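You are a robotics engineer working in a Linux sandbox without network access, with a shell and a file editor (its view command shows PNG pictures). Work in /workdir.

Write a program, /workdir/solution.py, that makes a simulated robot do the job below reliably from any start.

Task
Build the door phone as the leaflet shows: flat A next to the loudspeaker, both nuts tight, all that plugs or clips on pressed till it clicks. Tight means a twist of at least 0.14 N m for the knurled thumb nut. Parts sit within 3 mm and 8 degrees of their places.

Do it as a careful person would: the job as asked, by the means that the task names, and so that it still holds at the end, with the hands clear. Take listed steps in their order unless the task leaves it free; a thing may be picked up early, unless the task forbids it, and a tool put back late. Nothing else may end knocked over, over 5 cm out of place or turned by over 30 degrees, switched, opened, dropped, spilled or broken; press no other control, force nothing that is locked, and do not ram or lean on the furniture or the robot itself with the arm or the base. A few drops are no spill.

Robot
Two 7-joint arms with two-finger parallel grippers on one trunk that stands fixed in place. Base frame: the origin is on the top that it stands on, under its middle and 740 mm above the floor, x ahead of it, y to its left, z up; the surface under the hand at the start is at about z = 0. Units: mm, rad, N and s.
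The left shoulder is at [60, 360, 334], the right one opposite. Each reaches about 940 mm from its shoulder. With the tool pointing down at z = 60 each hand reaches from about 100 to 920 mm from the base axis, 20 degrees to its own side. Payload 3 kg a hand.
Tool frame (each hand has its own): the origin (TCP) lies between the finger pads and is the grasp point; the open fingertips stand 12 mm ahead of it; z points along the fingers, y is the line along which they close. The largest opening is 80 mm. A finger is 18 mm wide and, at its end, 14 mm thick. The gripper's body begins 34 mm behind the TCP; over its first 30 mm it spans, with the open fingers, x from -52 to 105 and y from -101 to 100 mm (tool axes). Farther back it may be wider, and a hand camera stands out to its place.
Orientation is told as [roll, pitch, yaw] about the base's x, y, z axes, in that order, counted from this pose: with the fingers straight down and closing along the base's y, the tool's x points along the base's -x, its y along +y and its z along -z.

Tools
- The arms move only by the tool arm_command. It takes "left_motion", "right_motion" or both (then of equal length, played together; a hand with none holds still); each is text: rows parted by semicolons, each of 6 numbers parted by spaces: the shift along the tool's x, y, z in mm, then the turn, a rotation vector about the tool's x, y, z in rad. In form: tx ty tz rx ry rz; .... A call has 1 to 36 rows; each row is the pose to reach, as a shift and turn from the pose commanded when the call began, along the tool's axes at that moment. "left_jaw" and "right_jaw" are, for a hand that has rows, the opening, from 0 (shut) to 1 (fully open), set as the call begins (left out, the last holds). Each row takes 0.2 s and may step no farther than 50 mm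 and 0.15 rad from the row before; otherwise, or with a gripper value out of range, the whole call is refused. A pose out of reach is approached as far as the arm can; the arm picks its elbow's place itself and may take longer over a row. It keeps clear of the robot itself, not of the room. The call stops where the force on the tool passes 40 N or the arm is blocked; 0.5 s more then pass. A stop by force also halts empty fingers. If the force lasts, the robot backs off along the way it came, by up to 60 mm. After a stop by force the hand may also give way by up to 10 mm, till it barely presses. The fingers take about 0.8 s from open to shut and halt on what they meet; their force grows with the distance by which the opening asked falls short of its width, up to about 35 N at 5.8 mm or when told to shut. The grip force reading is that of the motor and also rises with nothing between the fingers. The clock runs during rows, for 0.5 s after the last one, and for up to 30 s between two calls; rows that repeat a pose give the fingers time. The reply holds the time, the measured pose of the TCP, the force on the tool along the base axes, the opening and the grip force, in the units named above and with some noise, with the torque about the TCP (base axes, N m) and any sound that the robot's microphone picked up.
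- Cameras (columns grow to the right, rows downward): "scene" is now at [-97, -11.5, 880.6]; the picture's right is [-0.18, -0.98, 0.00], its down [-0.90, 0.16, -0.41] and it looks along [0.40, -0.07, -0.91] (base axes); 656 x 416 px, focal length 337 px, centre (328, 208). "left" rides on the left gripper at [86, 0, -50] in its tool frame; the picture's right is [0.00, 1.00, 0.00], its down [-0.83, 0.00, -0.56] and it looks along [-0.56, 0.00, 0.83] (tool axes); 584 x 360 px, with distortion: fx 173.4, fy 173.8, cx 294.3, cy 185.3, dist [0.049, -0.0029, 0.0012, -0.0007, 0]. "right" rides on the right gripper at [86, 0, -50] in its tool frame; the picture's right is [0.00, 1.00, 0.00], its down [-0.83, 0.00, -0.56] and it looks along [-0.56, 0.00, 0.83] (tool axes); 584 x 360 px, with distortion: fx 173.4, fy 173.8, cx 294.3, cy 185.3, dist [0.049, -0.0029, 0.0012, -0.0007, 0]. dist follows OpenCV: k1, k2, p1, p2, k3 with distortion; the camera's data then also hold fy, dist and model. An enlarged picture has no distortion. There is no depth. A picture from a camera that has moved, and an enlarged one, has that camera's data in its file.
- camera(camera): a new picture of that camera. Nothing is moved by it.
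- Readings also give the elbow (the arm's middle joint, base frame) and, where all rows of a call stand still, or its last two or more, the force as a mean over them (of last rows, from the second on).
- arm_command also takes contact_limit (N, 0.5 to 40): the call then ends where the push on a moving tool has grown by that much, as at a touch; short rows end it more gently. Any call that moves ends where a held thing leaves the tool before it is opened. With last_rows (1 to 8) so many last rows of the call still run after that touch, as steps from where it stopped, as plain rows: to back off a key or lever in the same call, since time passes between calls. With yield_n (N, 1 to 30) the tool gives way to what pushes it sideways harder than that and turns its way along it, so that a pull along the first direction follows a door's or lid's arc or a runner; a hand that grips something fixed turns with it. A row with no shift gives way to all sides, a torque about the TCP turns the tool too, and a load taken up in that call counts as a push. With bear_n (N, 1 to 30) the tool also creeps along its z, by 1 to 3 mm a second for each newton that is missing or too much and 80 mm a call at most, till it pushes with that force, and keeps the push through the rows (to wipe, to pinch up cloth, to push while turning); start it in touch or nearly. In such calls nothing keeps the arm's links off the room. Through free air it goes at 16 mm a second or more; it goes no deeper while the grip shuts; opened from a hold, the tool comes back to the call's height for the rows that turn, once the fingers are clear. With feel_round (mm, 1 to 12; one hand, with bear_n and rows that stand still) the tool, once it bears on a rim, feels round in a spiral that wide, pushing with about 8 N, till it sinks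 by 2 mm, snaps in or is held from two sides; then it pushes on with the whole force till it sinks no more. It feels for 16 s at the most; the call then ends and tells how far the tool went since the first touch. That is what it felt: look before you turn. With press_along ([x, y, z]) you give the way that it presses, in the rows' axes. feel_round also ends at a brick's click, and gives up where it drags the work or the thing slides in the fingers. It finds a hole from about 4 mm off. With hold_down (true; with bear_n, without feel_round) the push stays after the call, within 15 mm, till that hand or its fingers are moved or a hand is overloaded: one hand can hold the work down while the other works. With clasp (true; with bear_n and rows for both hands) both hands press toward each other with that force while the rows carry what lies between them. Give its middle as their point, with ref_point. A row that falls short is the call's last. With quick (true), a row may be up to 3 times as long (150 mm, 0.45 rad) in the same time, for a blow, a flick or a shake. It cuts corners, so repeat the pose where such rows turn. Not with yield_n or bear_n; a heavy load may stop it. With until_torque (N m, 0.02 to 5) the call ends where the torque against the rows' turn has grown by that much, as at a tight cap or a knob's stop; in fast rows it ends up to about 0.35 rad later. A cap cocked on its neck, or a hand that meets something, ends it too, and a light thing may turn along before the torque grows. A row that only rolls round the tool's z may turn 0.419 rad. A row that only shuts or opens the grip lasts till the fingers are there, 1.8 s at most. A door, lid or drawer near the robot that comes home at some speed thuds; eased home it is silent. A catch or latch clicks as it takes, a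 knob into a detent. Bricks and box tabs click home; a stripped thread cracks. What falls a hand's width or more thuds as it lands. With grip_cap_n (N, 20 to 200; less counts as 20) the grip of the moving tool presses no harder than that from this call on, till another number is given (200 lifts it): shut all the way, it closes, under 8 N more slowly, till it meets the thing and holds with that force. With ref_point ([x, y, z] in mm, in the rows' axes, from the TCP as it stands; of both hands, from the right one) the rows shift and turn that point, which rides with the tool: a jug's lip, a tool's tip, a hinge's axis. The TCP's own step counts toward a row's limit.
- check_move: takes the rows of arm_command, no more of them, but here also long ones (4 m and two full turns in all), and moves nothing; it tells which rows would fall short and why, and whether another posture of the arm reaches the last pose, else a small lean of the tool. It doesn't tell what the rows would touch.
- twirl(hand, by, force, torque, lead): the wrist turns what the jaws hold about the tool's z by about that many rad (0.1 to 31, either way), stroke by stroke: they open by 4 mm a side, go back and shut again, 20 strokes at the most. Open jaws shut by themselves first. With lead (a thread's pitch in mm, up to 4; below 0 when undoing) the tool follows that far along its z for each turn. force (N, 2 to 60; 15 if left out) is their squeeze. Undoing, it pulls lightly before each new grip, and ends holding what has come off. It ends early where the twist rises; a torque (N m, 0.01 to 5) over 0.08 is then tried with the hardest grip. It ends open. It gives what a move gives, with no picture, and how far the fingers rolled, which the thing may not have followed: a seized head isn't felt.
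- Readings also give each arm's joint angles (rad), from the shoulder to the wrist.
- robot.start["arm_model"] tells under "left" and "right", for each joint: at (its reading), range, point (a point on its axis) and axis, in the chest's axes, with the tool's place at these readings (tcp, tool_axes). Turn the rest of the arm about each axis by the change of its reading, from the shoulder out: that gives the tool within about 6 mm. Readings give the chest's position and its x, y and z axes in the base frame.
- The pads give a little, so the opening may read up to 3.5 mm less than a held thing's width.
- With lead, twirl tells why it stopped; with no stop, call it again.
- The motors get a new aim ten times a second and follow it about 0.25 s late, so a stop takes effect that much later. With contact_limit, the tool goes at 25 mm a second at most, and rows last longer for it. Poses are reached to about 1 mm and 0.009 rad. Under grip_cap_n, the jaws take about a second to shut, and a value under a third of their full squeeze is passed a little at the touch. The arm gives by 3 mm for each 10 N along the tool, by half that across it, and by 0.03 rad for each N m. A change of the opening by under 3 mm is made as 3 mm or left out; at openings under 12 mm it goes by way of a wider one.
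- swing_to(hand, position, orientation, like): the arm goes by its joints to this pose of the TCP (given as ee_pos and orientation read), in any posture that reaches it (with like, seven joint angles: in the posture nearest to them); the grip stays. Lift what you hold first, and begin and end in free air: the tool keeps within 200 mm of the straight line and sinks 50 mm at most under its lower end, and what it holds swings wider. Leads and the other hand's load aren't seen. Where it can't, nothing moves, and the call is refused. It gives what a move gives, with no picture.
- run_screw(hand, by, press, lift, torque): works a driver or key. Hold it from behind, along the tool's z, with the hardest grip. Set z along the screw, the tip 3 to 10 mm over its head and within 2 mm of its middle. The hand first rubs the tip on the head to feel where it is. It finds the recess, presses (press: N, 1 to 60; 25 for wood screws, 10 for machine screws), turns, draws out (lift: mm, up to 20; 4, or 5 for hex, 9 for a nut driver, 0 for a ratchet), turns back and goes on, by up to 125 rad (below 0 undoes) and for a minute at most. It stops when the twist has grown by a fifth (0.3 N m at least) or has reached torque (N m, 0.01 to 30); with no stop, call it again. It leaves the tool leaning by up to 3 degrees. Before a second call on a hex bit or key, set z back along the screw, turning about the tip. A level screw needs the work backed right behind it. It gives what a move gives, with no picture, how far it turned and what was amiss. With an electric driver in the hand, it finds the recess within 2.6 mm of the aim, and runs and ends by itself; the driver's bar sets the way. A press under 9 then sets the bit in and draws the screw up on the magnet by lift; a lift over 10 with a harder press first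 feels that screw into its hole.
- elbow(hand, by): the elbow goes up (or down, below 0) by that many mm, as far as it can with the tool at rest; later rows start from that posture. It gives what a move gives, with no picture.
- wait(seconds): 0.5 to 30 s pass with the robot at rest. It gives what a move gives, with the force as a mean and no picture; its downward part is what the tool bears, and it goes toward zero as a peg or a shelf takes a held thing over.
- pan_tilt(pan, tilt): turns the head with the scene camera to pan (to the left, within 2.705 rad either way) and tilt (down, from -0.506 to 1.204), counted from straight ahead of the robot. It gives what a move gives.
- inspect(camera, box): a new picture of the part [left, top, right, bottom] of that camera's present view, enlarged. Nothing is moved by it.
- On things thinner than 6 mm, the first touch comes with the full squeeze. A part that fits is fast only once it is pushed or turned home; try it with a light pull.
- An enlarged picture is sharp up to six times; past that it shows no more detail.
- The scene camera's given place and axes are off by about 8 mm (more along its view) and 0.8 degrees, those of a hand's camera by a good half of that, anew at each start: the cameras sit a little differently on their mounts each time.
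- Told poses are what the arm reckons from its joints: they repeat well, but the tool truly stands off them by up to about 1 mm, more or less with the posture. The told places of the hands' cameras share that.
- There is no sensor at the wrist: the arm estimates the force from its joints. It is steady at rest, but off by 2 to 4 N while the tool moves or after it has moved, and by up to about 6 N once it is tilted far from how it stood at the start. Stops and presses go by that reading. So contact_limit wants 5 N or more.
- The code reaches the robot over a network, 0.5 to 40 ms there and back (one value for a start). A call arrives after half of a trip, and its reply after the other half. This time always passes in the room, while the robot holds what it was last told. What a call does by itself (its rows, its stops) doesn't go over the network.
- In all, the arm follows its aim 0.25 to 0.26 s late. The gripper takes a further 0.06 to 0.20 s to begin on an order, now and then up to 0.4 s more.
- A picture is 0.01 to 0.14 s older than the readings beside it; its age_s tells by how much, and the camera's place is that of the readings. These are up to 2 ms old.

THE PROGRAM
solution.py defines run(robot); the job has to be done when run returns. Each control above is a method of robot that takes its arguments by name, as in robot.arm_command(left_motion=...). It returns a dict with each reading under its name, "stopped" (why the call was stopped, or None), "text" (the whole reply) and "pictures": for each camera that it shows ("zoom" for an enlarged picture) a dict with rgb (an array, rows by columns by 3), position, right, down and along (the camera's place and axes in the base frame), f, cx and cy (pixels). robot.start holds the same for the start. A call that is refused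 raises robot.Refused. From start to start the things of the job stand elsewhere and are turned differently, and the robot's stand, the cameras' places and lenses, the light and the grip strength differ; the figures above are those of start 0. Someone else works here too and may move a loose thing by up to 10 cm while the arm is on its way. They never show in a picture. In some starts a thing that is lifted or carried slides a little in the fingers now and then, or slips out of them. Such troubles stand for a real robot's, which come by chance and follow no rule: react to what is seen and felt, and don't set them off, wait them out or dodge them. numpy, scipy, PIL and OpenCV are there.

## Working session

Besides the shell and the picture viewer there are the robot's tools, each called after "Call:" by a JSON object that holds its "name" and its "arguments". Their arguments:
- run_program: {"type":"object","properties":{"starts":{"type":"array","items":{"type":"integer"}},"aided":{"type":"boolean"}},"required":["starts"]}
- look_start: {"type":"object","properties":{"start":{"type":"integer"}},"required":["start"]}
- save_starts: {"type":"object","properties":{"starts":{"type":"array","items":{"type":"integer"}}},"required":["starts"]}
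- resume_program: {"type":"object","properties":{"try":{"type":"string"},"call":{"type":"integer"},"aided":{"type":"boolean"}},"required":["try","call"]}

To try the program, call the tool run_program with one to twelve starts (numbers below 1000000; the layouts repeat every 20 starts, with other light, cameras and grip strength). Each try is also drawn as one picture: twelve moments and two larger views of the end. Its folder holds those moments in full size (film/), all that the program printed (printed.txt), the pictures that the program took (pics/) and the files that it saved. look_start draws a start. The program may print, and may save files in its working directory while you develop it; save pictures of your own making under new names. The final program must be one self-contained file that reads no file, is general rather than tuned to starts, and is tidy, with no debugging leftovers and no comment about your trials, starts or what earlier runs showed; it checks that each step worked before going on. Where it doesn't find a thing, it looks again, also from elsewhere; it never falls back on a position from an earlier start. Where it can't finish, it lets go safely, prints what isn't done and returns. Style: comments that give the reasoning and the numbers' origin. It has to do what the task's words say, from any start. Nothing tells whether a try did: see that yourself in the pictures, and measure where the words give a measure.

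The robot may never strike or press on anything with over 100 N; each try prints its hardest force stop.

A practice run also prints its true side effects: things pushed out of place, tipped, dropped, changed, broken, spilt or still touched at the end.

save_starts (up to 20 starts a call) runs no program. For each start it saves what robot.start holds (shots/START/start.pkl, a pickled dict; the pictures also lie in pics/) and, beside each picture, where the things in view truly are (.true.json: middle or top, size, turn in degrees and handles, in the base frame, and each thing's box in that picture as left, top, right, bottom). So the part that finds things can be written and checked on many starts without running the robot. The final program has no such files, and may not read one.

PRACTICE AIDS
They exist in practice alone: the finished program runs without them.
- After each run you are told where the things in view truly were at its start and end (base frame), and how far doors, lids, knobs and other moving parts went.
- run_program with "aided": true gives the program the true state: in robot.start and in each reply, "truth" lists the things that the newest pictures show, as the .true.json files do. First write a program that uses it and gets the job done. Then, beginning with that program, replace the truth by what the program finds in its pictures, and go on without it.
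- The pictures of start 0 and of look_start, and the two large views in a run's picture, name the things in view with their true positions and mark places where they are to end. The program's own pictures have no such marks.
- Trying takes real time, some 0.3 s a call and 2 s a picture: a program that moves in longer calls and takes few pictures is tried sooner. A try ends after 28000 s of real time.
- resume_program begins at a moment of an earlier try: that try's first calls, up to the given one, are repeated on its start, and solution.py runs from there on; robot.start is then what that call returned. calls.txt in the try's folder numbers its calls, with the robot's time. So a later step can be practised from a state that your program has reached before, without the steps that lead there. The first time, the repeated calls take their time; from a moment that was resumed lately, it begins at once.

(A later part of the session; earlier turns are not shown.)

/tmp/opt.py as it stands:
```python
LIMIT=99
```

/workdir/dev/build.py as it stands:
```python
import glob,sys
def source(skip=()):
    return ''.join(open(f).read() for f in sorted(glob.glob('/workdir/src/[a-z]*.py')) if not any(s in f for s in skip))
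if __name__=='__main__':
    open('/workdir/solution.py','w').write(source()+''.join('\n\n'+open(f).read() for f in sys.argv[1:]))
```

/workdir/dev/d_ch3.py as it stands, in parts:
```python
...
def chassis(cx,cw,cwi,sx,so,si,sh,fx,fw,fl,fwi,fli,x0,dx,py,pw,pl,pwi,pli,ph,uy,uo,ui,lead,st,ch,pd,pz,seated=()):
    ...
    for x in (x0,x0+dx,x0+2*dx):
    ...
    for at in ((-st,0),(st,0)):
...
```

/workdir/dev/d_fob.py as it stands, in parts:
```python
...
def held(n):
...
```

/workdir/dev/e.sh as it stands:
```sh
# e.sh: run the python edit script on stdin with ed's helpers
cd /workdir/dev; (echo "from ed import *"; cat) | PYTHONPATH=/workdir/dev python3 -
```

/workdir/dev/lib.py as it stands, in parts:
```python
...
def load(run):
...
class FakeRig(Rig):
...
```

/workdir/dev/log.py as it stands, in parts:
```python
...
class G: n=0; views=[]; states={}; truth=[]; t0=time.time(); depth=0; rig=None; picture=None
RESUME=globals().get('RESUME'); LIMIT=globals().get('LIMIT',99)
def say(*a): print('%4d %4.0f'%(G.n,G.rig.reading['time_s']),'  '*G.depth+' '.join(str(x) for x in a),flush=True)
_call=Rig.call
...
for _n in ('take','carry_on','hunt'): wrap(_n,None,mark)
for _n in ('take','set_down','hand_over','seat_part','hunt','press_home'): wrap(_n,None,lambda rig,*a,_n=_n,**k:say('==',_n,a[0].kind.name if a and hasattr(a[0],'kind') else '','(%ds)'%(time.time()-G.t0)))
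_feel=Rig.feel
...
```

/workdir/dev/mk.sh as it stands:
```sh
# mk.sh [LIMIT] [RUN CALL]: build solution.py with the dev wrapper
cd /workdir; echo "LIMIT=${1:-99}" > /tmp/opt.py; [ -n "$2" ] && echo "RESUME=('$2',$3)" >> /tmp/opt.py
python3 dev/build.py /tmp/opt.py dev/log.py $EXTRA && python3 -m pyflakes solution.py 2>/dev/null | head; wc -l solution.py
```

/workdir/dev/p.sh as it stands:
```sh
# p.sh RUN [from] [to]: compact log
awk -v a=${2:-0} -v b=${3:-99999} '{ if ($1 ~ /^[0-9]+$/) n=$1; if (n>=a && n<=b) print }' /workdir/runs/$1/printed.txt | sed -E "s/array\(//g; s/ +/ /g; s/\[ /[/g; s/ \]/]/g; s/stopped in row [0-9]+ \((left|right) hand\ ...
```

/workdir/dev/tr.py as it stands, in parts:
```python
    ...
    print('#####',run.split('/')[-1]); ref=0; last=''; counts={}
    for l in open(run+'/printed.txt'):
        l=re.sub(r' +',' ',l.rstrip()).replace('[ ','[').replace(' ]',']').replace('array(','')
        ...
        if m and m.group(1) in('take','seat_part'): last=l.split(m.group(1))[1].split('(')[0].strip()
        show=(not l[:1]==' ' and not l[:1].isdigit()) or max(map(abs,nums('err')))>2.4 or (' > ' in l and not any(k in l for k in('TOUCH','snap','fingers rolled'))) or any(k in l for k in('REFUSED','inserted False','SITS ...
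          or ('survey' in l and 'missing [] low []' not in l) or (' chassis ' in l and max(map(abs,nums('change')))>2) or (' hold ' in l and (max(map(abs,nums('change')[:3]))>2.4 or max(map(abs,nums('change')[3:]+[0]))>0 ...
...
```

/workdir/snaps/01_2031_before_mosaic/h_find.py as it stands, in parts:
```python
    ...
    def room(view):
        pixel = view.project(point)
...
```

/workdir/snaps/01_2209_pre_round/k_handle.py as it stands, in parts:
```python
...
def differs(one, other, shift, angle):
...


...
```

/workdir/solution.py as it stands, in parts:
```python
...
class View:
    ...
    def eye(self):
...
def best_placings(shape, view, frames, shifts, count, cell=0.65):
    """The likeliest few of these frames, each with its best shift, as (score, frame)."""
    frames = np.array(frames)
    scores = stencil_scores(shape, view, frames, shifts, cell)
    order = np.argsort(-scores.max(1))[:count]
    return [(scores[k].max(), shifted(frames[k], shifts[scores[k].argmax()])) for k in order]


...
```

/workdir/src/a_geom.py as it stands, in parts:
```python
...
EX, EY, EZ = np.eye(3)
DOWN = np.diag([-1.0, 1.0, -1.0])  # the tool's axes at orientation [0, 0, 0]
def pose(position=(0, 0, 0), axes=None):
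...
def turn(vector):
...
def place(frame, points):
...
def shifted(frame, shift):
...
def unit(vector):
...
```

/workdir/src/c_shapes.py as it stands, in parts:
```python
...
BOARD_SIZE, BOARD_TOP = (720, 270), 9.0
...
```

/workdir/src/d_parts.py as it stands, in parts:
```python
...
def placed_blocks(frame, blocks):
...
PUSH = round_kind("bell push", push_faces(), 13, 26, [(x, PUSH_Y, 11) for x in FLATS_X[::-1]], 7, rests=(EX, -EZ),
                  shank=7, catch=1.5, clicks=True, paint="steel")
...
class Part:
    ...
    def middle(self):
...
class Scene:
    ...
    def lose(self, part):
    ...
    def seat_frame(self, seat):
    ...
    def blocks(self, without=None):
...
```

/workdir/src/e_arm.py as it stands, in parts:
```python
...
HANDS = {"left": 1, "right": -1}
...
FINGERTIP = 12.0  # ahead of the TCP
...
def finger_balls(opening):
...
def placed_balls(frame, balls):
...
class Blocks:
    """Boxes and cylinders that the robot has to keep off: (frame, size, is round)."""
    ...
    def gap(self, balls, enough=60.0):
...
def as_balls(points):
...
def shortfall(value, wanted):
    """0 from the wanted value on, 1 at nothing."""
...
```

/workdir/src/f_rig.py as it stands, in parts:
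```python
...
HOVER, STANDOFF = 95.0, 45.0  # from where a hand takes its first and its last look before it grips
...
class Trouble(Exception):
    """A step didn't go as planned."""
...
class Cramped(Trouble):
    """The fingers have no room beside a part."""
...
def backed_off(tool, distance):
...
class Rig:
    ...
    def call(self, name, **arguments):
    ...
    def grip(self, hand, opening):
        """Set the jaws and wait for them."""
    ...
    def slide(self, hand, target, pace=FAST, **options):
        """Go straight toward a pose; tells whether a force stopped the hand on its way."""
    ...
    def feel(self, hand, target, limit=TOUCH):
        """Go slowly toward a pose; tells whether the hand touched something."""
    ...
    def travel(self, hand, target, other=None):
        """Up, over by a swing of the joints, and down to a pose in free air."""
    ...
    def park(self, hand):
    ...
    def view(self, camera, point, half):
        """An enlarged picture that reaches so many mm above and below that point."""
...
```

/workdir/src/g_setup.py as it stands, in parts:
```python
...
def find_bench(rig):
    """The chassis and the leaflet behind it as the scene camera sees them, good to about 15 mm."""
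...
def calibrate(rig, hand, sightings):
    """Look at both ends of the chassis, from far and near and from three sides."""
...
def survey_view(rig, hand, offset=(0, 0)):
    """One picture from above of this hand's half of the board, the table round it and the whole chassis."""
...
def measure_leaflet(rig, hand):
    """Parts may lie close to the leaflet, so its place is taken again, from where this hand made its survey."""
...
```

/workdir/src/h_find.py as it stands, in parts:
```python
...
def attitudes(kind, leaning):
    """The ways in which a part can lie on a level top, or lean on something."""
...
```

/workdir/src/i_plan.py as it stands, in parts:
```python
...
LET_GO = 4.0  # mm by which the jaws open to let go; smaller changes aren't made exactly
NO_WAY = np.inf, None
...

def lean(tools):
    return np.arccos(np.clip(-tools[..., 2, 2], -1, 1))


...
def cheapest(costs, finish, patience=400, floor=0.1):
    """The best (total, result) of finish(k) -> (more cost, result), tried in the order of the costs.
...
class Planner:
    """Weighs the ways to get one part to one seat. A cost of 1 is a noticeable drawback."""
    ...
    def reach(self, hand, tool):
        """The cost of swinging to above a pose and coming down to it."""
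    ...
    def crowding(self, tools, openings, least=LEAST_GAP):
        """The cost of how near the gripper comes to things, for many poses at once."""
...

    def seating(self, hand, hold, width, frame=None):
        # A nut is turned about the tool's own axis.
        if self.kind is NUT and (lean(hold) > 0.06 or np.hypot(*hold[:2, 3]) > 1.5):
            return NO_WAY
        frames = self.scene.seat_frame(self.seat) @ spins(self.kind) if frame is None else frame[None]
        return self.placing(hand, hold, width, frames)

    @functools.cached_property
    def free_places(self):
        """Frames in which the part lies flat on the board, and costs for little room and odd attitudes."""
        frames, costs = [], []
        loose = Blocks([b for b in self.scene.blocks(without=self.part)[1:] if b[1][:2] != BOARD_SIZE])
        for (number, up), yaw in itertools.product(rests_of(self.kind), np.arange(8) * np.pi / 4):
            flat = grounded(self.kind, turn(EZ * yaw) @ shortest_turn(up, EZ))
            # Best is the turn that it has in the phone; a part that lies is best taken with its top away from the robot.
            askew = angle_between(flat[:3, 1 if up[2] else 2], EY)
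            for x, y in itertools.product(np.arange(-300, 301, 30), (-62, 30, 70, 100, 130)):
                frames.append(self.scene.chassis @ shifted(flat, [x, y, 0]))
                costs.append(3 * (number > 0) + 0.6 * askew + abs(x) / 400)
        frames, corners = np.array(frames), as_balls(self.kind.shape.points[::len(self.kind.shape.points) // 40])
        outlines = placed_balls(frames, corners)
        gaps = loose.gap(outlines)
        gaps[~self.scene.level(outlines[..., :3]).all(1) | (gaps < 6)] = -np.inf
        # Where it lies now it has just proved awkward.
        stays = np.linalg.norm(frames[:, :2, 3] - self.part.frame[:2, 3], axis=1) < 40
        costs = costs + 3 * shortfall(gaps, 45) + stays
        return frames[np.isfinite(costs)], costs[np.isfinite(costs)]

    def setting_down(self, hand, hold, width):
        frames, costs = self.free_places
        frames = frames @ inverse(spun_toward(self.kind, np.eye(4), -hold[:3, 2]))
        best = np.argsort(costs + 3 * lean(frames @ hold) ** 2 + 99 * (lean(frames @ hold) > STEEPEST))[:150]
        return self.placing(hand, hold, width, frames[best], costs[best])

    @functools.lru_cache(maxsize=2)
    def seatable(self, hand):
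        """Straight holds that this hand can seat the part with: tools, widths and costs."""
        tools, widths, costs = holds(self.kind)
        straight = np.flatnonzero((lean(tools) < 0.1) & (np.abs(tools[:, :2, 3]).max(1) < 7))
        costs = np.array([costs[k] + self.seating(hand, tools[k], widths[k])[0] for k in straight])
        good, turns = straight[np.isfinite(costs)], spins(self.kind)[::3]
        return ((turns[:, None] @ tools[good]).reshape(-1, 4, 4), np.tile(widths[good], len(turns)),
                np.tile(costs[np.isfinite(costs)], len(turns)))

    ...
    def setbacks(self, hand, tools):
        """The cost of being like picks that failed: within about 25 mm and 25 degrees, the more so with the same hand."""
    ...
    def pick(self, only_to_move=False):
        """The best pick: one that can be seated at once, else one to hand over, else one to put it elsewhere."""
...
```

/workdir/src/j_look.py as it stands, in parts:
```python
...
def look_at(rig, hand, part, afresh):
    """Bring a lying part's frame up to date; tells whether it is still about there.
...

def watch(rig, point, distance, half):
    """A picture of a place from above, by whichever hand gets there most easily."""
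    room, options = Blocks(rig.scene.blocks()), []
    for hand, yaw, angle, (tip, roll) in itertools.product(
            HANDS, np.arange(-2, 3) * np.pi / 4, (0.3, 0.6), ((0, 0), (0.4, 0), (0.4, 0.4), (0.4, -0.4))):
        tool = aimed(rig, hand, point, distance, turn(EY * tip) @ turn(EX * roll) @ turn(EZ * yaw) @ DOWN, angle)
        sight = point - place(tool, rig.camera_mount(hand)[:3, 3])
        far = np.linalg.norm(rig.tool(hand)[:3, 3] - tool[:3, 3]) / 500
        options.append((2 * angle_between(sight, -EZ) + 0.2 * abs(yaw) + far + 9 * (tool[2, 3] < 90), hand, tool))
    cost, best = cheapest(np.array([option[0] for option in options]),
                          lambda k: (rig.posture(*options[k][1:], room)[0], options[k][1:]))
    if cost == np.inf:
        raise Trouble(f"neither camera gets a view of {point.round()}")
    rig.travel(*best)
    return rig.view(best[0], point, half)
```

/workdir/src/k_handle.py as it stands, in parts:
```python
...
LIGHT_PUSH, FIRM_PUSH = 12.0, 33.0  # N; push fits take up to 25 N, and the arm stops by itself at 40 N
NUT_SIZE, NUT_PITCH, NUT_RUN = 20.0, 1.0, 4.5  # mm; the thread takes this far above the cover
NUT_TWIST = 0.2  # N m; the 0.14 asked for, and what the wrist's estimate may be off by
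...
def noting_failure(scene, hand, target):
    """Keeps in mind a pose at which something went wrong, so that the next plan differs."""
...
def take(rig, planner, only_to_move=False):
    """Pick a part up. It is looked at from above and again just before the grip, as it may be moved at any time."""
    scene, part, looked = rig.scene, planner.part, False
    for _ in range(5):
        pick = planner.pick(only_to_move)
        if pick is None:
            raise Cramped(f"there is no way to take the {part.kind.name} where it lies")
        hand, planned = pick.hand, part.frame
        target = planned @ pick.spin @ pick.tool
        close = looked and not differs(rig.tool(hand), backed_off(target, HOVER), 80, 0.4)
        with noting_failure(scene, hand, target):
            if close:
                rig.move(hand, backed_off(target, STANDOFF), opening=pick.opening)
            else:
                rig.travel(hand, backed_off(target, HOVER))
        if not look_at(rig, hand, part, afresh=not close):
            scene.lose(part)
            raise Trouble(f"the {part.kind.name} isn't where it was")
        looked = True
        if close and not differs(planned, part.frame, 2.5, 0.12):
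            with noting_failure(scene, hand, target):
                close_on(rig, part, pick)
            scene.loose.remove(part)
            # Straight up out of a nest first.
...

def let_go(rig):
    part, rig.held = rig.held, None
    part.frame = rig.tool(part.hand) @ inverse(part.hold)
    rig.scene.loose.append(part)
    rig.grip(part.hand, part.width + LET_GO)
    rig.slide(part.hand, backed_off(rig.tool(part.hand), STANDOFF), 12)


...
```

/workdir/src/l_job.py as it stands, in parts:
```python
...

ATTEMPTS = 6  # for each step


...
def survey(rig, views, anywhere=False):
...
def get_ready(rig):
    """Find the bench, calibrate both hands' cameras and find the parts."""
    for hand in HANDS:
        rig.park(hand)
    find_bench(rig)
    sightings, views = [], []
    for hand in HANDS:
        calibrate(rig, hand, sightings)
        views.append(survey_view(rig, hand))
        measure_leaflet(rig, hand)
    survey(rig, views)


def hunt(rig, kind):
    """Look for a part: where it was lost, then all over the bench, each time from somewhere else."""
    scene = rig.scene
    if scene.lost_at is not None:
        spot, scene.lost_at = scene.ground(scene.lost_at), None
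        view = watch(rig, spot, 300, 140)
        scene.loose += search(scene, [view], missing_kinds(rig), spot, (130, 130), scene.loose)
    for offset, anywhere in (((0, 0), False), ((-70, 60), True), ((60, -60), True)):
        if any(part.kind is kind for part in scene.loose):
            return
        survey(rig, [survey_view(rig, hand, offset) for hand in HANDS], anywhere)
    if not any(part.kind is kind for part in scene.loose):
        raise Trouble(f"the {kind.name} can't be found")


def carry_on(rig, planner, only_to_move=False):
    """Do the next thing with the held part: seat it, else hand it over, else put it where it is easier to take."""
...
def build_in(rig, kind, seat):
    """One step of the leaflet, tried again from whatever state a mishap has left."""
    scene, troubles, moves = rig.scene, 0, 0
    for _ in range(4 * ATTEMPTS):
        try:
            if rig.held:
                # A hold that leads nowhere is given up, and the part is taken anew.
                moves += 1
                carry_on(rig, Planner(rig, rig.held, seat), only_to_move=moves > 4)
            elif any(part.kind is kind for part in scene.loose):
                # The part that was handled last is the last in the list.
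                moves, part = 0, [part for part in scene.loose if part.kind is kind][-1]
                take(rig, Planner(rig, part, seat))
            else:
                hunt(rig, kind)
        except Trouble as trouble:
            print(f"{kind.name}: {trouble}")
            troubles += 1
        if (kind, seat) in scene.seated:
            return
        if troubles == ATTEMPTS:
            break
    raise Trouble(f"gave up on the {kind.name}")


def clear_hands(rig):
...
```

```bash
cd /workdir && bash dev/e.sh <<'EOF'
sub('src/i_plan.py',
('''    @functools.cached_property
    def free_places(self):
        """Frames in which the part lies flat on the board, and costs for little room and odd attitudes."""
        frames, costs = [], []
        loose = Blocks([b for b in self.scene.blocks(without=self.part)[1:] if b[1][:2] != BOARD_SIZE])
''','''    @functools.cached_property
    def clutter(self):
        """All that stands on the table and the board."""
        return Blocks([b for b in self.scene.blocks(without=self.part)[1:] if b[1][:2] != BOARD_SIZE])

    @functools.cached_property
    def free_places(self):
        """Frames in which the part lies flat on the board, and costs for little room and odd attitudes."""
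        frames, costs = [], []
'''),
('''        frames, corners = np.array(frames), as_balls(self.kind.shape.points[::len(self.kind.shape.points) // 40])
        outlines = placed_balls(frames, corners)
        gaps = loose.gap(outlines)
''','''        frames = np.array(frames)
        outlines = placed_balls(frames, outline(self.kind))
        gaps = self.clutter.gap(outlines)
'''),
('''def lean(tools):''','''def outline(kind):
    return as_balls(kind.shape.points[::len(kind.shape.points) // 40])


def lean(tools):'''),
('''    @functools.lru_cache(maxsize=2)
    def seatable(self, hand):''','''    def shoving(self):
        """(cost, (hand, tool, shift)) for sliding the part to a roomier place with the shut fingers."""
        part, options = self.part, []
        points, own = placed_balls(part.frame, outline(self.kind)), Blocks(placed_blocks(part.frame, self.kind.blocks))
        for yaw, length in itertools.product(np.arange(12) * np.pi / 6, (25, 50)):
            way = turn(EZ * yaw) @ EX
            # Lifted by 3 mm, the part is clear of what it lies on.
            path = points + as_balls(np.outer([0.3, 0.6, 1], length * way) + 3 * EZ)[:, None]
            if self.room.gap(path).min() < 0.5:
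                continue
            cost = (3 * shortfall(self.clutter.gap(path[-1]), 45)
                    + np.linalg.norm(part.middle + length * way - self.scene.chassis[:3, 3]) / 60)
            behind = part.middle + way * ((points[:, :3] - part.middle) @ way).min()
            for spin, tilt, back, height in itertools.product(
                    np.arange(4) * np.pi / 2, (0 * EZ, *(turn(EZ * k * np.pi / 2) @ EX * 0.5 for k in range(4))),
                    (13, 19), (3, 8, 13)):
                axes = turn(tilt) @ turn(EZ * (yaw + spin)) @ DOWN
                tip = np.r_[(behind - back * way)[:2], points[:, 2].min() + height]
                tool = pose(tip - FINGERTIP * axes[:, 2], axes)
                if height < np.ptp(points[:, 2]) - 3 and own.gap(placed_balls(tool, finger_balls(0))) > 2:
                    options.append((cost + height / 8 + np.linalg.norm(tilt), tool, length * way))
        if not options:
            return NO_WAY
        costs, tools, shifts = map(np.array, zip(*options))
        costs += sum(self.crowding(tools + np.array([pose(share * shift) for shift in shifts]) - np.eye(4), (0,))
                     for share in (0, 0.5, 1))
        moves = [(hand, tool, shift) for hand in HANDS for tool, shift in zip(tools, shifts)]
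        return cheapest(np.concatenate([costs + self.setbacks(hand, tools) for hand in HANDS]),
                        lambda k: (self.reach(*moves[k][:2]), moves[k]), len(moves))

    @functools.lru_cache(maxsize=2)
    def seatable(self, hand):'''))
sub('src/j_look.py',
('''def watch(rig, point, distance, half):
    """A picture of a place from above, by whichever hand gets there most easily."""''','''def watch(rig, point, distance):
    """Bring a camera over a place; returns the hand, which is the one that gets there most easily."""'''),
('''    return rig.view(best[0], point, half)''','''    return best[0]'''))
sub('src/k_handle.py',
('''        pick = planner.pick(only_to_move)
        if pick is None:
            raise Cramped(f"there is no way to take the {part.kind.name} where it lies")
        hand, planned = pick.hand, part.frame
        target = planned @ pick.spin @ pick.tool
        close = looked and not differs(rig.tool(hand), backed_off(target, HOVER), 80, 0.4)
        with noting_failure(scene, hand, target):
            if close:
                rig.move(hand, backed_off(target, STANDOFF), opening=pick.opening)
            else:
                rig.travel(hand, backed_off(target, HOVER))
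''','''        pick, planned, close = planner.pick(only_to_move), part.frame, False
        if pick:
            hand, target = pick.hand, planned @ pick.spin @ pick.tool
            close = looked and not differs(rig.tool(hand), backed_off(target, HOVER), 80, 0.4)
            with noting_failure(scene, hand, target):
                if close:
                    rig.move(hand, backed_off(target, STANDOFF), opening=pick.opening)
                else:
                    rig.travel(hand, backed_off(target, HOVER))
        elif looked:
            raise Cramped(f"there is no way to take the {part.kind.name} where it lies")
        else:
            hand = watch(rig, part.middle, 190)
'''),
('''def let_go(rig):''','''def make_room(rig, planner):
    """For a part that the fingers can't get at: take a neighbour away, else shove the part itself."""
    scene, part = rig.scene, planner.part
    own = Blocks(placed_blocks(part.frame, part.kind.blocks))
    for other in sorted(scene.loose, key=lambda other: np.linalg.norm(other.middle - part.middle)):
        # An opened finger takes up about 25 mm.
        if other is not part and own.gap(placed_balls(other.frame, outline(other.kind))) < 25:
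            with contextlib.suppress(Cramped):
                return take(rig, Planner(rig, other, other.kind.seats[0]), only_to_move=True)
    cost, move = planner.shoving()
    if cost == np.inf:
        scene.lose(part)
        raise Trouble(f"the {part.kind.name} can't be shoved either")
    hand, tool, shift = move
    scene.failed.append((hand, tool))
    rig.travel(hand, backed_off(tool, STANDOFF))
    rig.grip(hand, 0)
    if not rig.feel(hand, tool):
        rig.feel(hand, shifted(tool, shift))
    part.frame = shifted(part.frame, (rig.tool(hand) - tool)[:3, 3] * [1, 1, 0])
    scene.lose(part)
    rig.slide(hand, backed_off(shifted(rig.tool(hand), -2 * unit(shift)), STANDOFF), 12)


def let_go(rig):'''))
sub('src/l_job.py',
('''ATTEMPTS = 6  # for each step
''','''ATTEMPTS = 12  # for each step
MISHAPS = Trouble, ValueError, IndexError, cv2.error  # a picture with nothing to fit may end in one of the last three
'''),
('''    for hand in HANDS:
        rig.park(hand)
    find_bench(rig)
    sightings, views = [], []
    for hand in HANDS:
        calibrate(rig, hand, sightings)
        views.append(survey_view(rig, hand))
        measure_leaflet(rig, hand)
    survey(rig, views)
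''','''    for more_tries in (True, True, False):
        try:
            clear_hands(rig)
            find_bench(rig)
            sightings, views = [], []
            for hand in HANDS:
                calibrate(rig, hand, sightings)
                views.append(survey_view(rig, hand))
                measure_leaflet(rig, hand)
            return survey(rig, views)
        except MISHAPS as trouble:
            if not more_tries:
                raise
            print(f"Looking again: {trouble}.")
'''),
('''        view = watch(rig, spot, 300, 140)
''','''        view = rig.view(watch(rig, spot, 300), spot, 140)
'''),
('''                carry_on(rig, Planner(rig, rig.held, seat), only_to_move=moves > 4)
''','''                carry_on(rig, Planner(rig, rig.held, seat), only_to_move=moves > 4 or rig.held.kind is not kind)
'''),
('''                take(rig, Planner(rig, part, seat))
            else:
                hunt(rig, kind)
        except Trouble as trouble:
''','''                planner = Planner(rig, part, seat)
                try:
                    take(rig, planner)
                except Cramped:
                    make_room(rig, planner)
            else:
                hunt(rig, kind)
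        except MISHAPS as trouble:
'''),
('''    except Trouble as trouble:
        print(f"Stopped''','''    except MISHAPS as trouble:
        print(f"Stopped'''),
('''    except Trouble as trouble:
        print(f"The hands''','''    except MISHAPS as trouble:
        print(f"The hands'''))
sub('dev/log.py',
('''def say(*a): print('%4d %4.0f'%(G.n,G.rig.reading['time_s']),'  '*G.depth+' '.join(str(x) for x in a),flush=True)''',
'''import builtins,sys
LOG=open('log.txt','w')
def say(*a): builtins.print('%4d %4.0f'%(G.n,G.rig.reading['time_s']),'  '*G.depth+' '.join(str(x) for x in a),flush=True,file=LOG)
def print(*a):
    builtins.print(*a); builtins.print(*a,file=LOG,flush=True); e=sys.exc_info()[1]
    if e is not None and not isinstance(e,Trouble): traceback.print_exc(file=LOG)'''),
("'hunt','press_home'): wrap","'hunt','press_home','make_room','unscrew'): wrap"))
sub('dev/tr.py',("open(run+'/printed.txt')","open((glob.glob(run+'/log.txt')+[run+'/printed.txt'])[0])"),("'press_home','hunt'","'press_home','hunt','make_room','unscrew','tight False','pop'"))
sub('dev/p.sh',("/workdir/runs/$1/printed.txt","$(ls /workdir/runs/$1/log.txt /workdir/runs/$1/printed.txt 2>/dev/null | head -1)"))
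EOF
bash dev/mk.sh 99; grep -n "watch(" src/*.py dev/*.py | head; sed -n 1,60p dev/lib.py
```

```text
2638 solution.py
src/j_look.py:129:def watch(rig, point, distance):
src/k_handle.py:58:            hand = watch(rig, part.middle, 190)
src/l_job.py:48:        view = rig.view(watch(rig, spot, 300), spot, 140)
import sys,pickle,glob,time; sys.path.insert(0,'/workdir/dev')
import build
exec(build.source(),globals())
def told(p):
    U,_,V=np.linalg.svd(np.c_[p['right'],p['down'],p['along']]); return pose(p['position'],U@V)
def tool_of(r,h): return pose(r[h+'_ee_pos'],Rotation.from_euler('xyz',r[h+'_orientation']).as_matrix()@DOWN)
def draw(view,items,s=2,g=1.4):
    im=cv2.resize(np.clip(255*(view.rgb[...,::-1]/255)**(1/g),0,255).astype(np.uint8),None,fx=s,fy=s,interpolation=cv2.INTER_CUBIC)
    for shape,frame in items:
        i=shape.visible_edges(place(inverse(frame),view.eye)); P=place(frame,shape.points[i]); P=P[view.clear(P)]
        for u,v in (view.project(P)+.5)*s-.5: cv2.circle(im,(int(u*16),int(v*16)),8,(255,0,255),-1,cv2.LINE_AA,4)
    return im
def sheet(ims,cols,w=584,out='/workdir/v/a.png',rot=True):
    ims=[cv2.resize(i[::-1,::-1] if rot else i,(w,int(w*i.shape[0]/i.shape[1]) if i.shape[0]==i.shape[1] else int(w*360/584)),interpolation=cv2.INTER_AREA) for i in ims]
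    while len(ims)%cols: ims.append(ims[0]*0)
    cv2.imwrite(out,np.vstack([np.hstack(ims[k:k+cols]) for k in range(0,len(ims),cols)]))
YAW=lambda d: turn(EZ*np.radians(d))
SURVEYS={int(f.split('start')[1].split('/')[0]):f for f in glob.glob('/workdir/runs/00[78]_start*/survey.pkl')}
np.set_printoptions(precision=2,suppress=True,linewidth=170)
def load(run):
    D=pickle.load(open('/workdir/runs/%s/log.pkl'%run,'rb')); D['by']={v['n']:v for v in D['views']}; return D
def view_of(v):
    P=dict(v['picture']); P['rgb']=cv2.imdecode(P['rgb'],1); w=View(P,v['frame']); r=v['reading']
    if v['camera'] in HANDS:
        t=tool_of(r,v['camera']); w.screens=[(finger_shape(r[h+'_gripper_width']),tool_of(r,h)) for h in HANDS if np.linalg.norm(tool_of(r,h)[:3,3]-t[:3,3])<150]
    return w
def part_of(p): return None if p is None else Part(**dict(p,kind=KINDS[p['kind']]))
def scene_of(d):
    s=Scene(); s.chassis,s.leaflet,s.loose,s.seated=d['chassis'],d['leaflet'],[part_of(p) for p in d['loose']],tuple((KINDS[k],x) for k,x in d['seated']); s.failed=[f for f in d['failed'] if len(f)==2]; return s
class FakeRig(Rig):
    def __init__(self,d,reading):
        self.scene=scene_of(d); self.reading=reading; self.held=part_of(d['held']); self.corrections=d['corr']
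```

```bash
cd /workdir/dev && cat > t_shove.py <<'EOF'
from lib import *
for run in sys.argv[1:]:
    D=load(run); n=min(D['states']); d=D['states'][n]; v=[v for v in D['views'] if v['n']<=n][-1]
    rig=FakeRig(d,v['reading'])
    for p in rig.scene.loose:
        t=time.time(); c,m=Planner(rig,p,p.kind.seats[0]).shoving()
        print(p.kind.name,p.middle.round(),'%.1f'%c,*((m[0],m[1][:3,3].round(),'lean %d'%np.degrees(lean(m[1])),m[2].round()) if m else ()),'%.1fs'%(time.time()-t))
EOF
OPENBLAS_NUM_THREADS=1 python3 t_shove.py 032_start0; grep "==" ../runs/032_start0/printed.txt | cut -c1-60 | tr '\n' ';' | sed -E 's/ +/ /g'
```

```text
name plate A [ 303. -411.   22.] 7.1 left [ 289. -387.   24.] lean 0 [ 13. -22.   0.] 0.6s
name plate B [ 243. -424.   21.] 8.3 left [ 257. -401.   24.] lean 0 [-13. -22.   0.] 0.9s
name plate C [369. -93.  21.] 3.1 left [ 369. -120.   24.] lean 0 [ 0. 25.  0.] 0.3s
fob reader [160. 175.  10.] 6.3 right [180. 142.  15.] lean 0 [-12.  22.   0.] 0.9s
loudspeaker [255. 123.  14.] inf 0.0s
camera module [165.  95.  15.] 4.2 right [165. 135.  15.] lean 0 [ -0. -50.   0.] 0.7s
cover [425. -71.  24.] 4.3 right [349.  62.  24.] lean 0 [ 13. -22.   0.] 0.7s
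lens bezel [ 304. -495.    6.] 8.7 right [ 310. -527.   19.] lean 28 [ 0. 25.  0.] 0.7s
rain hood [384. 242.  35.] 7.6 right [330. 268.  32.] lean 28 [ 43. -25.   0.] 0.5s
thumb nut [ 366. -192.   17.] 3.5 left [ 366. -215.   24.] lean 0 [ 0. 50.  0.] 0.3s
thumb nut [ 380. -313.   17.] 5.0 left [ 366. -338.   24.] lean 0 [25. 43.  0.] 0.3s
bell push [ 171. -491.    6.] 10.8 right [ 171. -516.   19.] lean 28 [ 0. 50.  0.] 0.6s
bell push [ 352. -261.   15.] 4.5 left [ 339. -283.   24.] lean 0 [13. 22.  0.] 0.3s
bell push [ 391. -353.   16.] 6.0 left [ 373. -364.   24.] lean 0 [43. 25.  0.] 0.4s
 54 73 == take camera module (162s); 69 122 == seat_part camera module (196s); 89 145 == take loudspeaker (234s); 102 165 == seat_part loudspeaker (257s); 121 188 == take fob reader (290s); 134 209 == seat_part fob reader (313s); 152 233 == take name plate A (349s); 166 255 == seat_part name plate A (369s); 183 274 == take name plate B (396s); 198 299 == seat_part name plate B (423s); 223 327 == take name plate C (472s); 235 346 == seat_part name plate C (491s); 254 371 == take bell push (528s); 271 406 == hand_over bell push (570s); 287 426 == seat_part bell push (595s); 307 455 == take bell push (640s); 319 478 == set_down (668s); 326 490 == take bell push (680s); 342 517 == hand_over bell push (712s); 357 538 == seat_part bell push (737s); 381 566 == take bell push (785s); 395 588 == hand_over bell push (809s); 408 607 == seat_part bell push (831s); 427 632 == take cover (870s); 439 648 == seat_part cover (887s); 454 667 == take thumb nut (920s); 466 688 == seat_part thumb nut (945s); 493 873 == take thumb nut (1311s); 505 893 == seat_part thumb nut (1337s); 532 1081 == take lens bezel (1669s); 547 1104 == seat_part lens bezel (1693s); 566 1126 == take rain hood (1732s); 577 1140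 == seat_part rain hood (1758s);
```

```bash
cd /workdir && cat > dev/x_fall.py <<'EOF'
_take=take; G.fake=0
def take(rig,planner,only_to_move=False):
    if not only_to_move and planner.kind is PUSH and G.fake<2:
        G.fake+=1
        hand=watch(rig,planner.part.middle,190); look_at(rig,hand,planner.part,True)
        raise Cramped('fake')
    return _take(rig,planner,only_to_move)
_tighten=tighten; _sits=sits_right; G.half=0
def tighten(rig,hand,seat):
    if G.half: return _tighten(rig,hand,seat)
    G.half=1
    lowest = place(rig.scene.seat_frame(seat), [0, 0, 8 + FINGERTIP])
    rig.grip(hand, NUT_SIZE + 2 * LET_GO)
    rig.move(hand, pose(lowest + NUT_RUN * EZ, rig.tool(hand)[:3, :3]), 6)
    rig.call("twirl", hand=hand, by=12, force=30, torque=NUT_TWIST, lead=1)
    rig.slide(hand, backed_off(rig.tool(hand), STANDOFF), 12)
    return False
def sits_right(rig,hand,part,seat):
    r=_sits(rig,hand,part,seat)
    if G.half==1: G.half=2; return False
    return r
EOF
EXTRA=dev/x_fall.py bash dev/mk.sh 11 032_start0 381
```

```text
2662 solution.py
```

Call:
{"name": "resume_program", "arguments": {"try": "runs/032_start0", "call": 381, "aided": true}}

```text
start 0: the program ran to its end; ended at 1102 s after 185 calls; force stops 0; side effects: none; picture: runs/033_start0/film.png
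truly, at the start (base frame, mm): round loudspeaker middle [256.0, 124.0, 17.0], turned 19.0 degrees; red name plate middle [303.0, -411.0, 22.0], turned -109.0 degrees; teal name plate middle [369.0, -93.0, 22.0], turned -175.0 degrees; door phone cover middle [425.0, -70.0, 24.0], turned -90.0 degrees; camera module middle [164.0, 95.0, 15.0], turned 136.0 degrees; fob reader middle [159.0, 175.0, 10.0], turned 102.0 degrees; steel bell push middle [352.0, -262.0, 16.0], turned 127.0 degrees; steel bell push middle [391.0, -353.0, 16.0], turned -91.0 degrees; knurled thumb nut middle [366.0, -192.0, 17.0], turned 179.0 degrees; knurled thumb nut middle [380.0, -313.0, 17.0], turned -34.0 degrees; lens bezel middle [304.0, -495.0, 6.0], turned 120.0 degrees; rain hood middle [383.0, 243.0, 35.0], turned -55.0 degrees; door phone leaflet middle [583.0, -70.0, 133.0], turned -90.0 degrees; green job board middle [340.0, -70.0, 9.0], turned -90.0 degrees; door phone chassis middle [290.0, -70.0, 30.0], turned -90.0 degrees
truly, at the end (base frame, mm): red name plate middle [299.0, -62.0, 33.0], turned -90.0 degrees; yellow name plate middle [299.0, -94.0, 33.0], turned -90.0 degrees; teal name plate middle [299.0, -126.0, 33.0], turned -90.0 degrees; door phone cover middle [290.0, -69.0, 28.0], turned -90.0 degrees; camera module middle [291.0, 21.0, 35.0], turned -90.0 degrees; steel bell push middle [275.0, -93.0, 33.0], turned -17.0 degrees; steel bell push middle [275.0, -61.0, 33.0], turned 15.0 degrees; steel bell push middle [274.0, -125.0, 33.0], turned -46.0 degrees; knurled thumb nut middle [366.0, -192.0, 17.0], turned 179.0 degrees; knurled thumb nut middle [291.0, 53.0, 50.0], turned 78.0 degrees; lens bezel middle [304.0, -495.0, 6.0], turned 120.0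 degrees; rain hood middle [383.0, 243.0, 35.0], turned -55.0 degrees
thumb nut: the thumb nut doesn't sit right
Stopped: limit.
Not built in: thumb nut, lens bezel, rain hood.
```

```bash
cd /workdir && W=200 bash dev/p.sh 033_start0 | grep -v " chassis \| hold " | head -90
```

```text
 385 581 look r True True 0.53 [170.4 -489.9 6.5] moved 1.0 err[-0.6 0.1 -0.5] tilt 90/90
 385 581 == make_room bell push (632s)
 391 595 > arm_c r [169.9 -501. 19.1] F [-0.2 -1.4 0.8] TOUCH
 392 597 == hunt (642s)
 399 606 look r True True 0.51 [170.1 -485. 6.5] moved 0.2 err[0.1 0 0.5] tilt 90/90
 399 606 == make_room bell push (651s)
 407 623 == hunt (662s)
 410 627 == take bell push (667s)
 414 638 look r True True 0.47 [149.9 -484.6 6.5] moved 0.1 err[-0.1 0.4 0.5] tilt 89/90
 416 640 look r False True 0.49 [150.1 -484.7 6.6] moved 0.3 err[0.1 0.3 0.6] tilt 89/90
 419 645 gripped r w11.4/13 open +12.0 lean 44/134 [9.99 0 6.51]
 422 647 == hand_over bell push (685s)
 432 662 gripped l w11.4/13 open +10.0 lean 82/0 [-6. 0 31.75]
 435 666 == seat_part bell push (705s)
 437 668 REFUSED swing l [270 -60 150] [0.8 0.09 0.3 2.5 -0.05 0.55 -2.52] 
 448 685 > arm_c l [271.9 -60.9 53.4] F [-1.4 0.4 2.3] TOUCH
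 451 689 > arm_c l [271.8 -61.1 51.8] F [-3.4 3.5 15.8] heard: snap
 451 689 pressed 33.0 F [-3.7 3.2 14.3] left -0.6
 452 691 inserted True [0.7 -0.6 -0.58] miss [-0.1 -0.1] [-0.4 -0.2] [-0.3 0] [0.7 -0.4]
 455 694 SITS True 0.67 [0.09 0.16 0.55] err[1.3 -0.6 0.2] tilt 0/0
 455 694 == take cover (745s)
 459 700 look l True True 0.72 [425.4 -70.1 23.6] moved 0.6 err[0.4 -0.1 -0.4] tilt 0/0 yaw -90/-90
 461 702 look l False True 0.71 [425.7 -70.2 23.9] moved 0.4 err[0.7 -0.2 -0.1] tilt 0/0 yaw -89/-90
 465 708 gripped l w58.5/58 open +9.0 lean 5/0 [0 0 29.25]
 468 710 == seat_part cover (760s)
 479 723 pressed 12.0 F [-1.2 4.3 10.5] left -1.1
 480 724 inserted True [-0.08 0.1 -0.87] miss [1. 0] [-0.3 -0.2] [-0.1 -0.3] [-0.2 0.2]
 483 727 SITS True 0.78 [0.05 0.02 -0.02] err[0.3 -0.4 -1.] tilt 0/0 yaw -89/-90
 483 727 == take thumb nut (788s)
 488 737 look l True True 0.76 [380.6 -312.8 16.5] moved 0.6 err[0.6 0.2 -0.5] tilt 0/0
 490 740 look l False True 0.75 [380.9 -313.8 16.9] moved 1.2 err[0.9 -0.8 -0.1] tilt 0/0
 494 747 gripped l w19.0/20 open +12.0 lean 0/0 [0 0 15.75]
 497 749 == seat_part thumb nut (812s)
 508 761 > arm_c l [291.4 50.3 63.6] F [1. 0.4 1.8] TOUCH
 508 761 inserted True [-0.4 0.16 4.9] miss [0.3 -0.6] [-0.4 0.3] [-0.4 0.2] [-0.4 0.2]
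 511 804 > twirl l [290.2 51.3 65.6] F [-0.3 0.3 -1.1] fingers rolled: 12.008 / strokes: 5
 513 805 SITS False 0.77 [0.49 0.1 4.12] err[0.7 -0.1 -0.7] tilt 0/0
 513 805 == unscrew (911s)
 515 862 > twirl l [290.1 52.4 71.2] F [-1.4 -0.5 -2.3] fingers rolled: -14.486 / strokes: 5 / stopped: it has come off its thread and is still held
thumb nut: the thumb nut doesn't sit right
 517 864 == set_down (1022s)
 521 876 > arm_c l [390.5 -70.3 27.] F [1.6 1. 2.] TOUCH
 523 878 == take thumb nut (1039s)
 528 885 look l True True 0.71 [392. -70.8 16.6] moved 1.2 err[1. -0.8 -0.4] tilt 0/0
 531 890 look l False True 0.72 [392.3 -70.8 16.3] moved 0.4 err[1.3 -0.8 -0.7] tilt 0/0
 534 895 gripped l w18.7/20 open +12.0 lean 0/0 [0 0 15.75]
 537 897 == seat_part thumb nut (1060s)
 548 912 > arm_c l [289.5 51. 63.4] F [-0.7 -0.2 1.7] TOUCH
 548 912 inserted True [0.16 -0.41 4.99] miss [0.3 -0.8] [-0.7 0.8] [0.3 -0.6] [0.2 -0.4]
 552 978 > twirl l [289.4 52.2 63.4] F [1.8 1.4 0.3] fingers rolled: 20.001 / strokes: 7
 554 1041 > twirl l [289.8 52.5 62.5] F [0.7 0.1 -0.2] fingers rolled: 17.279 / strokes: 7
 556 1076 > twirl l [290.3 53. 62.1] F [1.4 -1. 0.4] fingers rolled: 3.526 / strokes: 4 / stopped: the twist at the wrist rose to the torque asked for
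 558 1089 > twirl l [289.3 51.5 62.4] F [0.8 -0.9 -1.1] fingers rolled: 0.035 / strokes: 2 / stopped: the twist at the wrist rose to the torque asked for
 563 1096 tight True
 564 1096 SITS True 0.76 [-0.01 0.7 0.9] err[0.7 -0.9 0.2] tilt 0/0
Stopped: limit.
Not built in: thumb nut, lens bezel, rain hood.
 566 1102 end (1380s)
```

```bash
cd /workdir && bash dev/e.sh <<'EOF'
sub('src/k_handle.py',('''    scene.failed.append((hand, tool))
    rig.travel(hand, backed_off(tool, STANDOFF))
    rig.grip(hand, 0)
    if not rig.feel(hand, tool):
        rig.feel(hand, shifted(tool, shift))
''','''    with noting_failure(scene, hand, tool):
        rig.travel(hand, backed_off(tool, STANDOFF))
    rig.grip(hand, 0)
    if rig.feel(hand, tool) or rig.feel(hand, shifted(tool, shift), LIGHT_PUSH):
        scene.failed.append((hand, tool))
'''))
EOF
bash dev/mk.sh 99; bash dev/snap.sh fallbacks
```

```text
2638 solution.py
/workdir/snaps/02_0325_fallbacks
```

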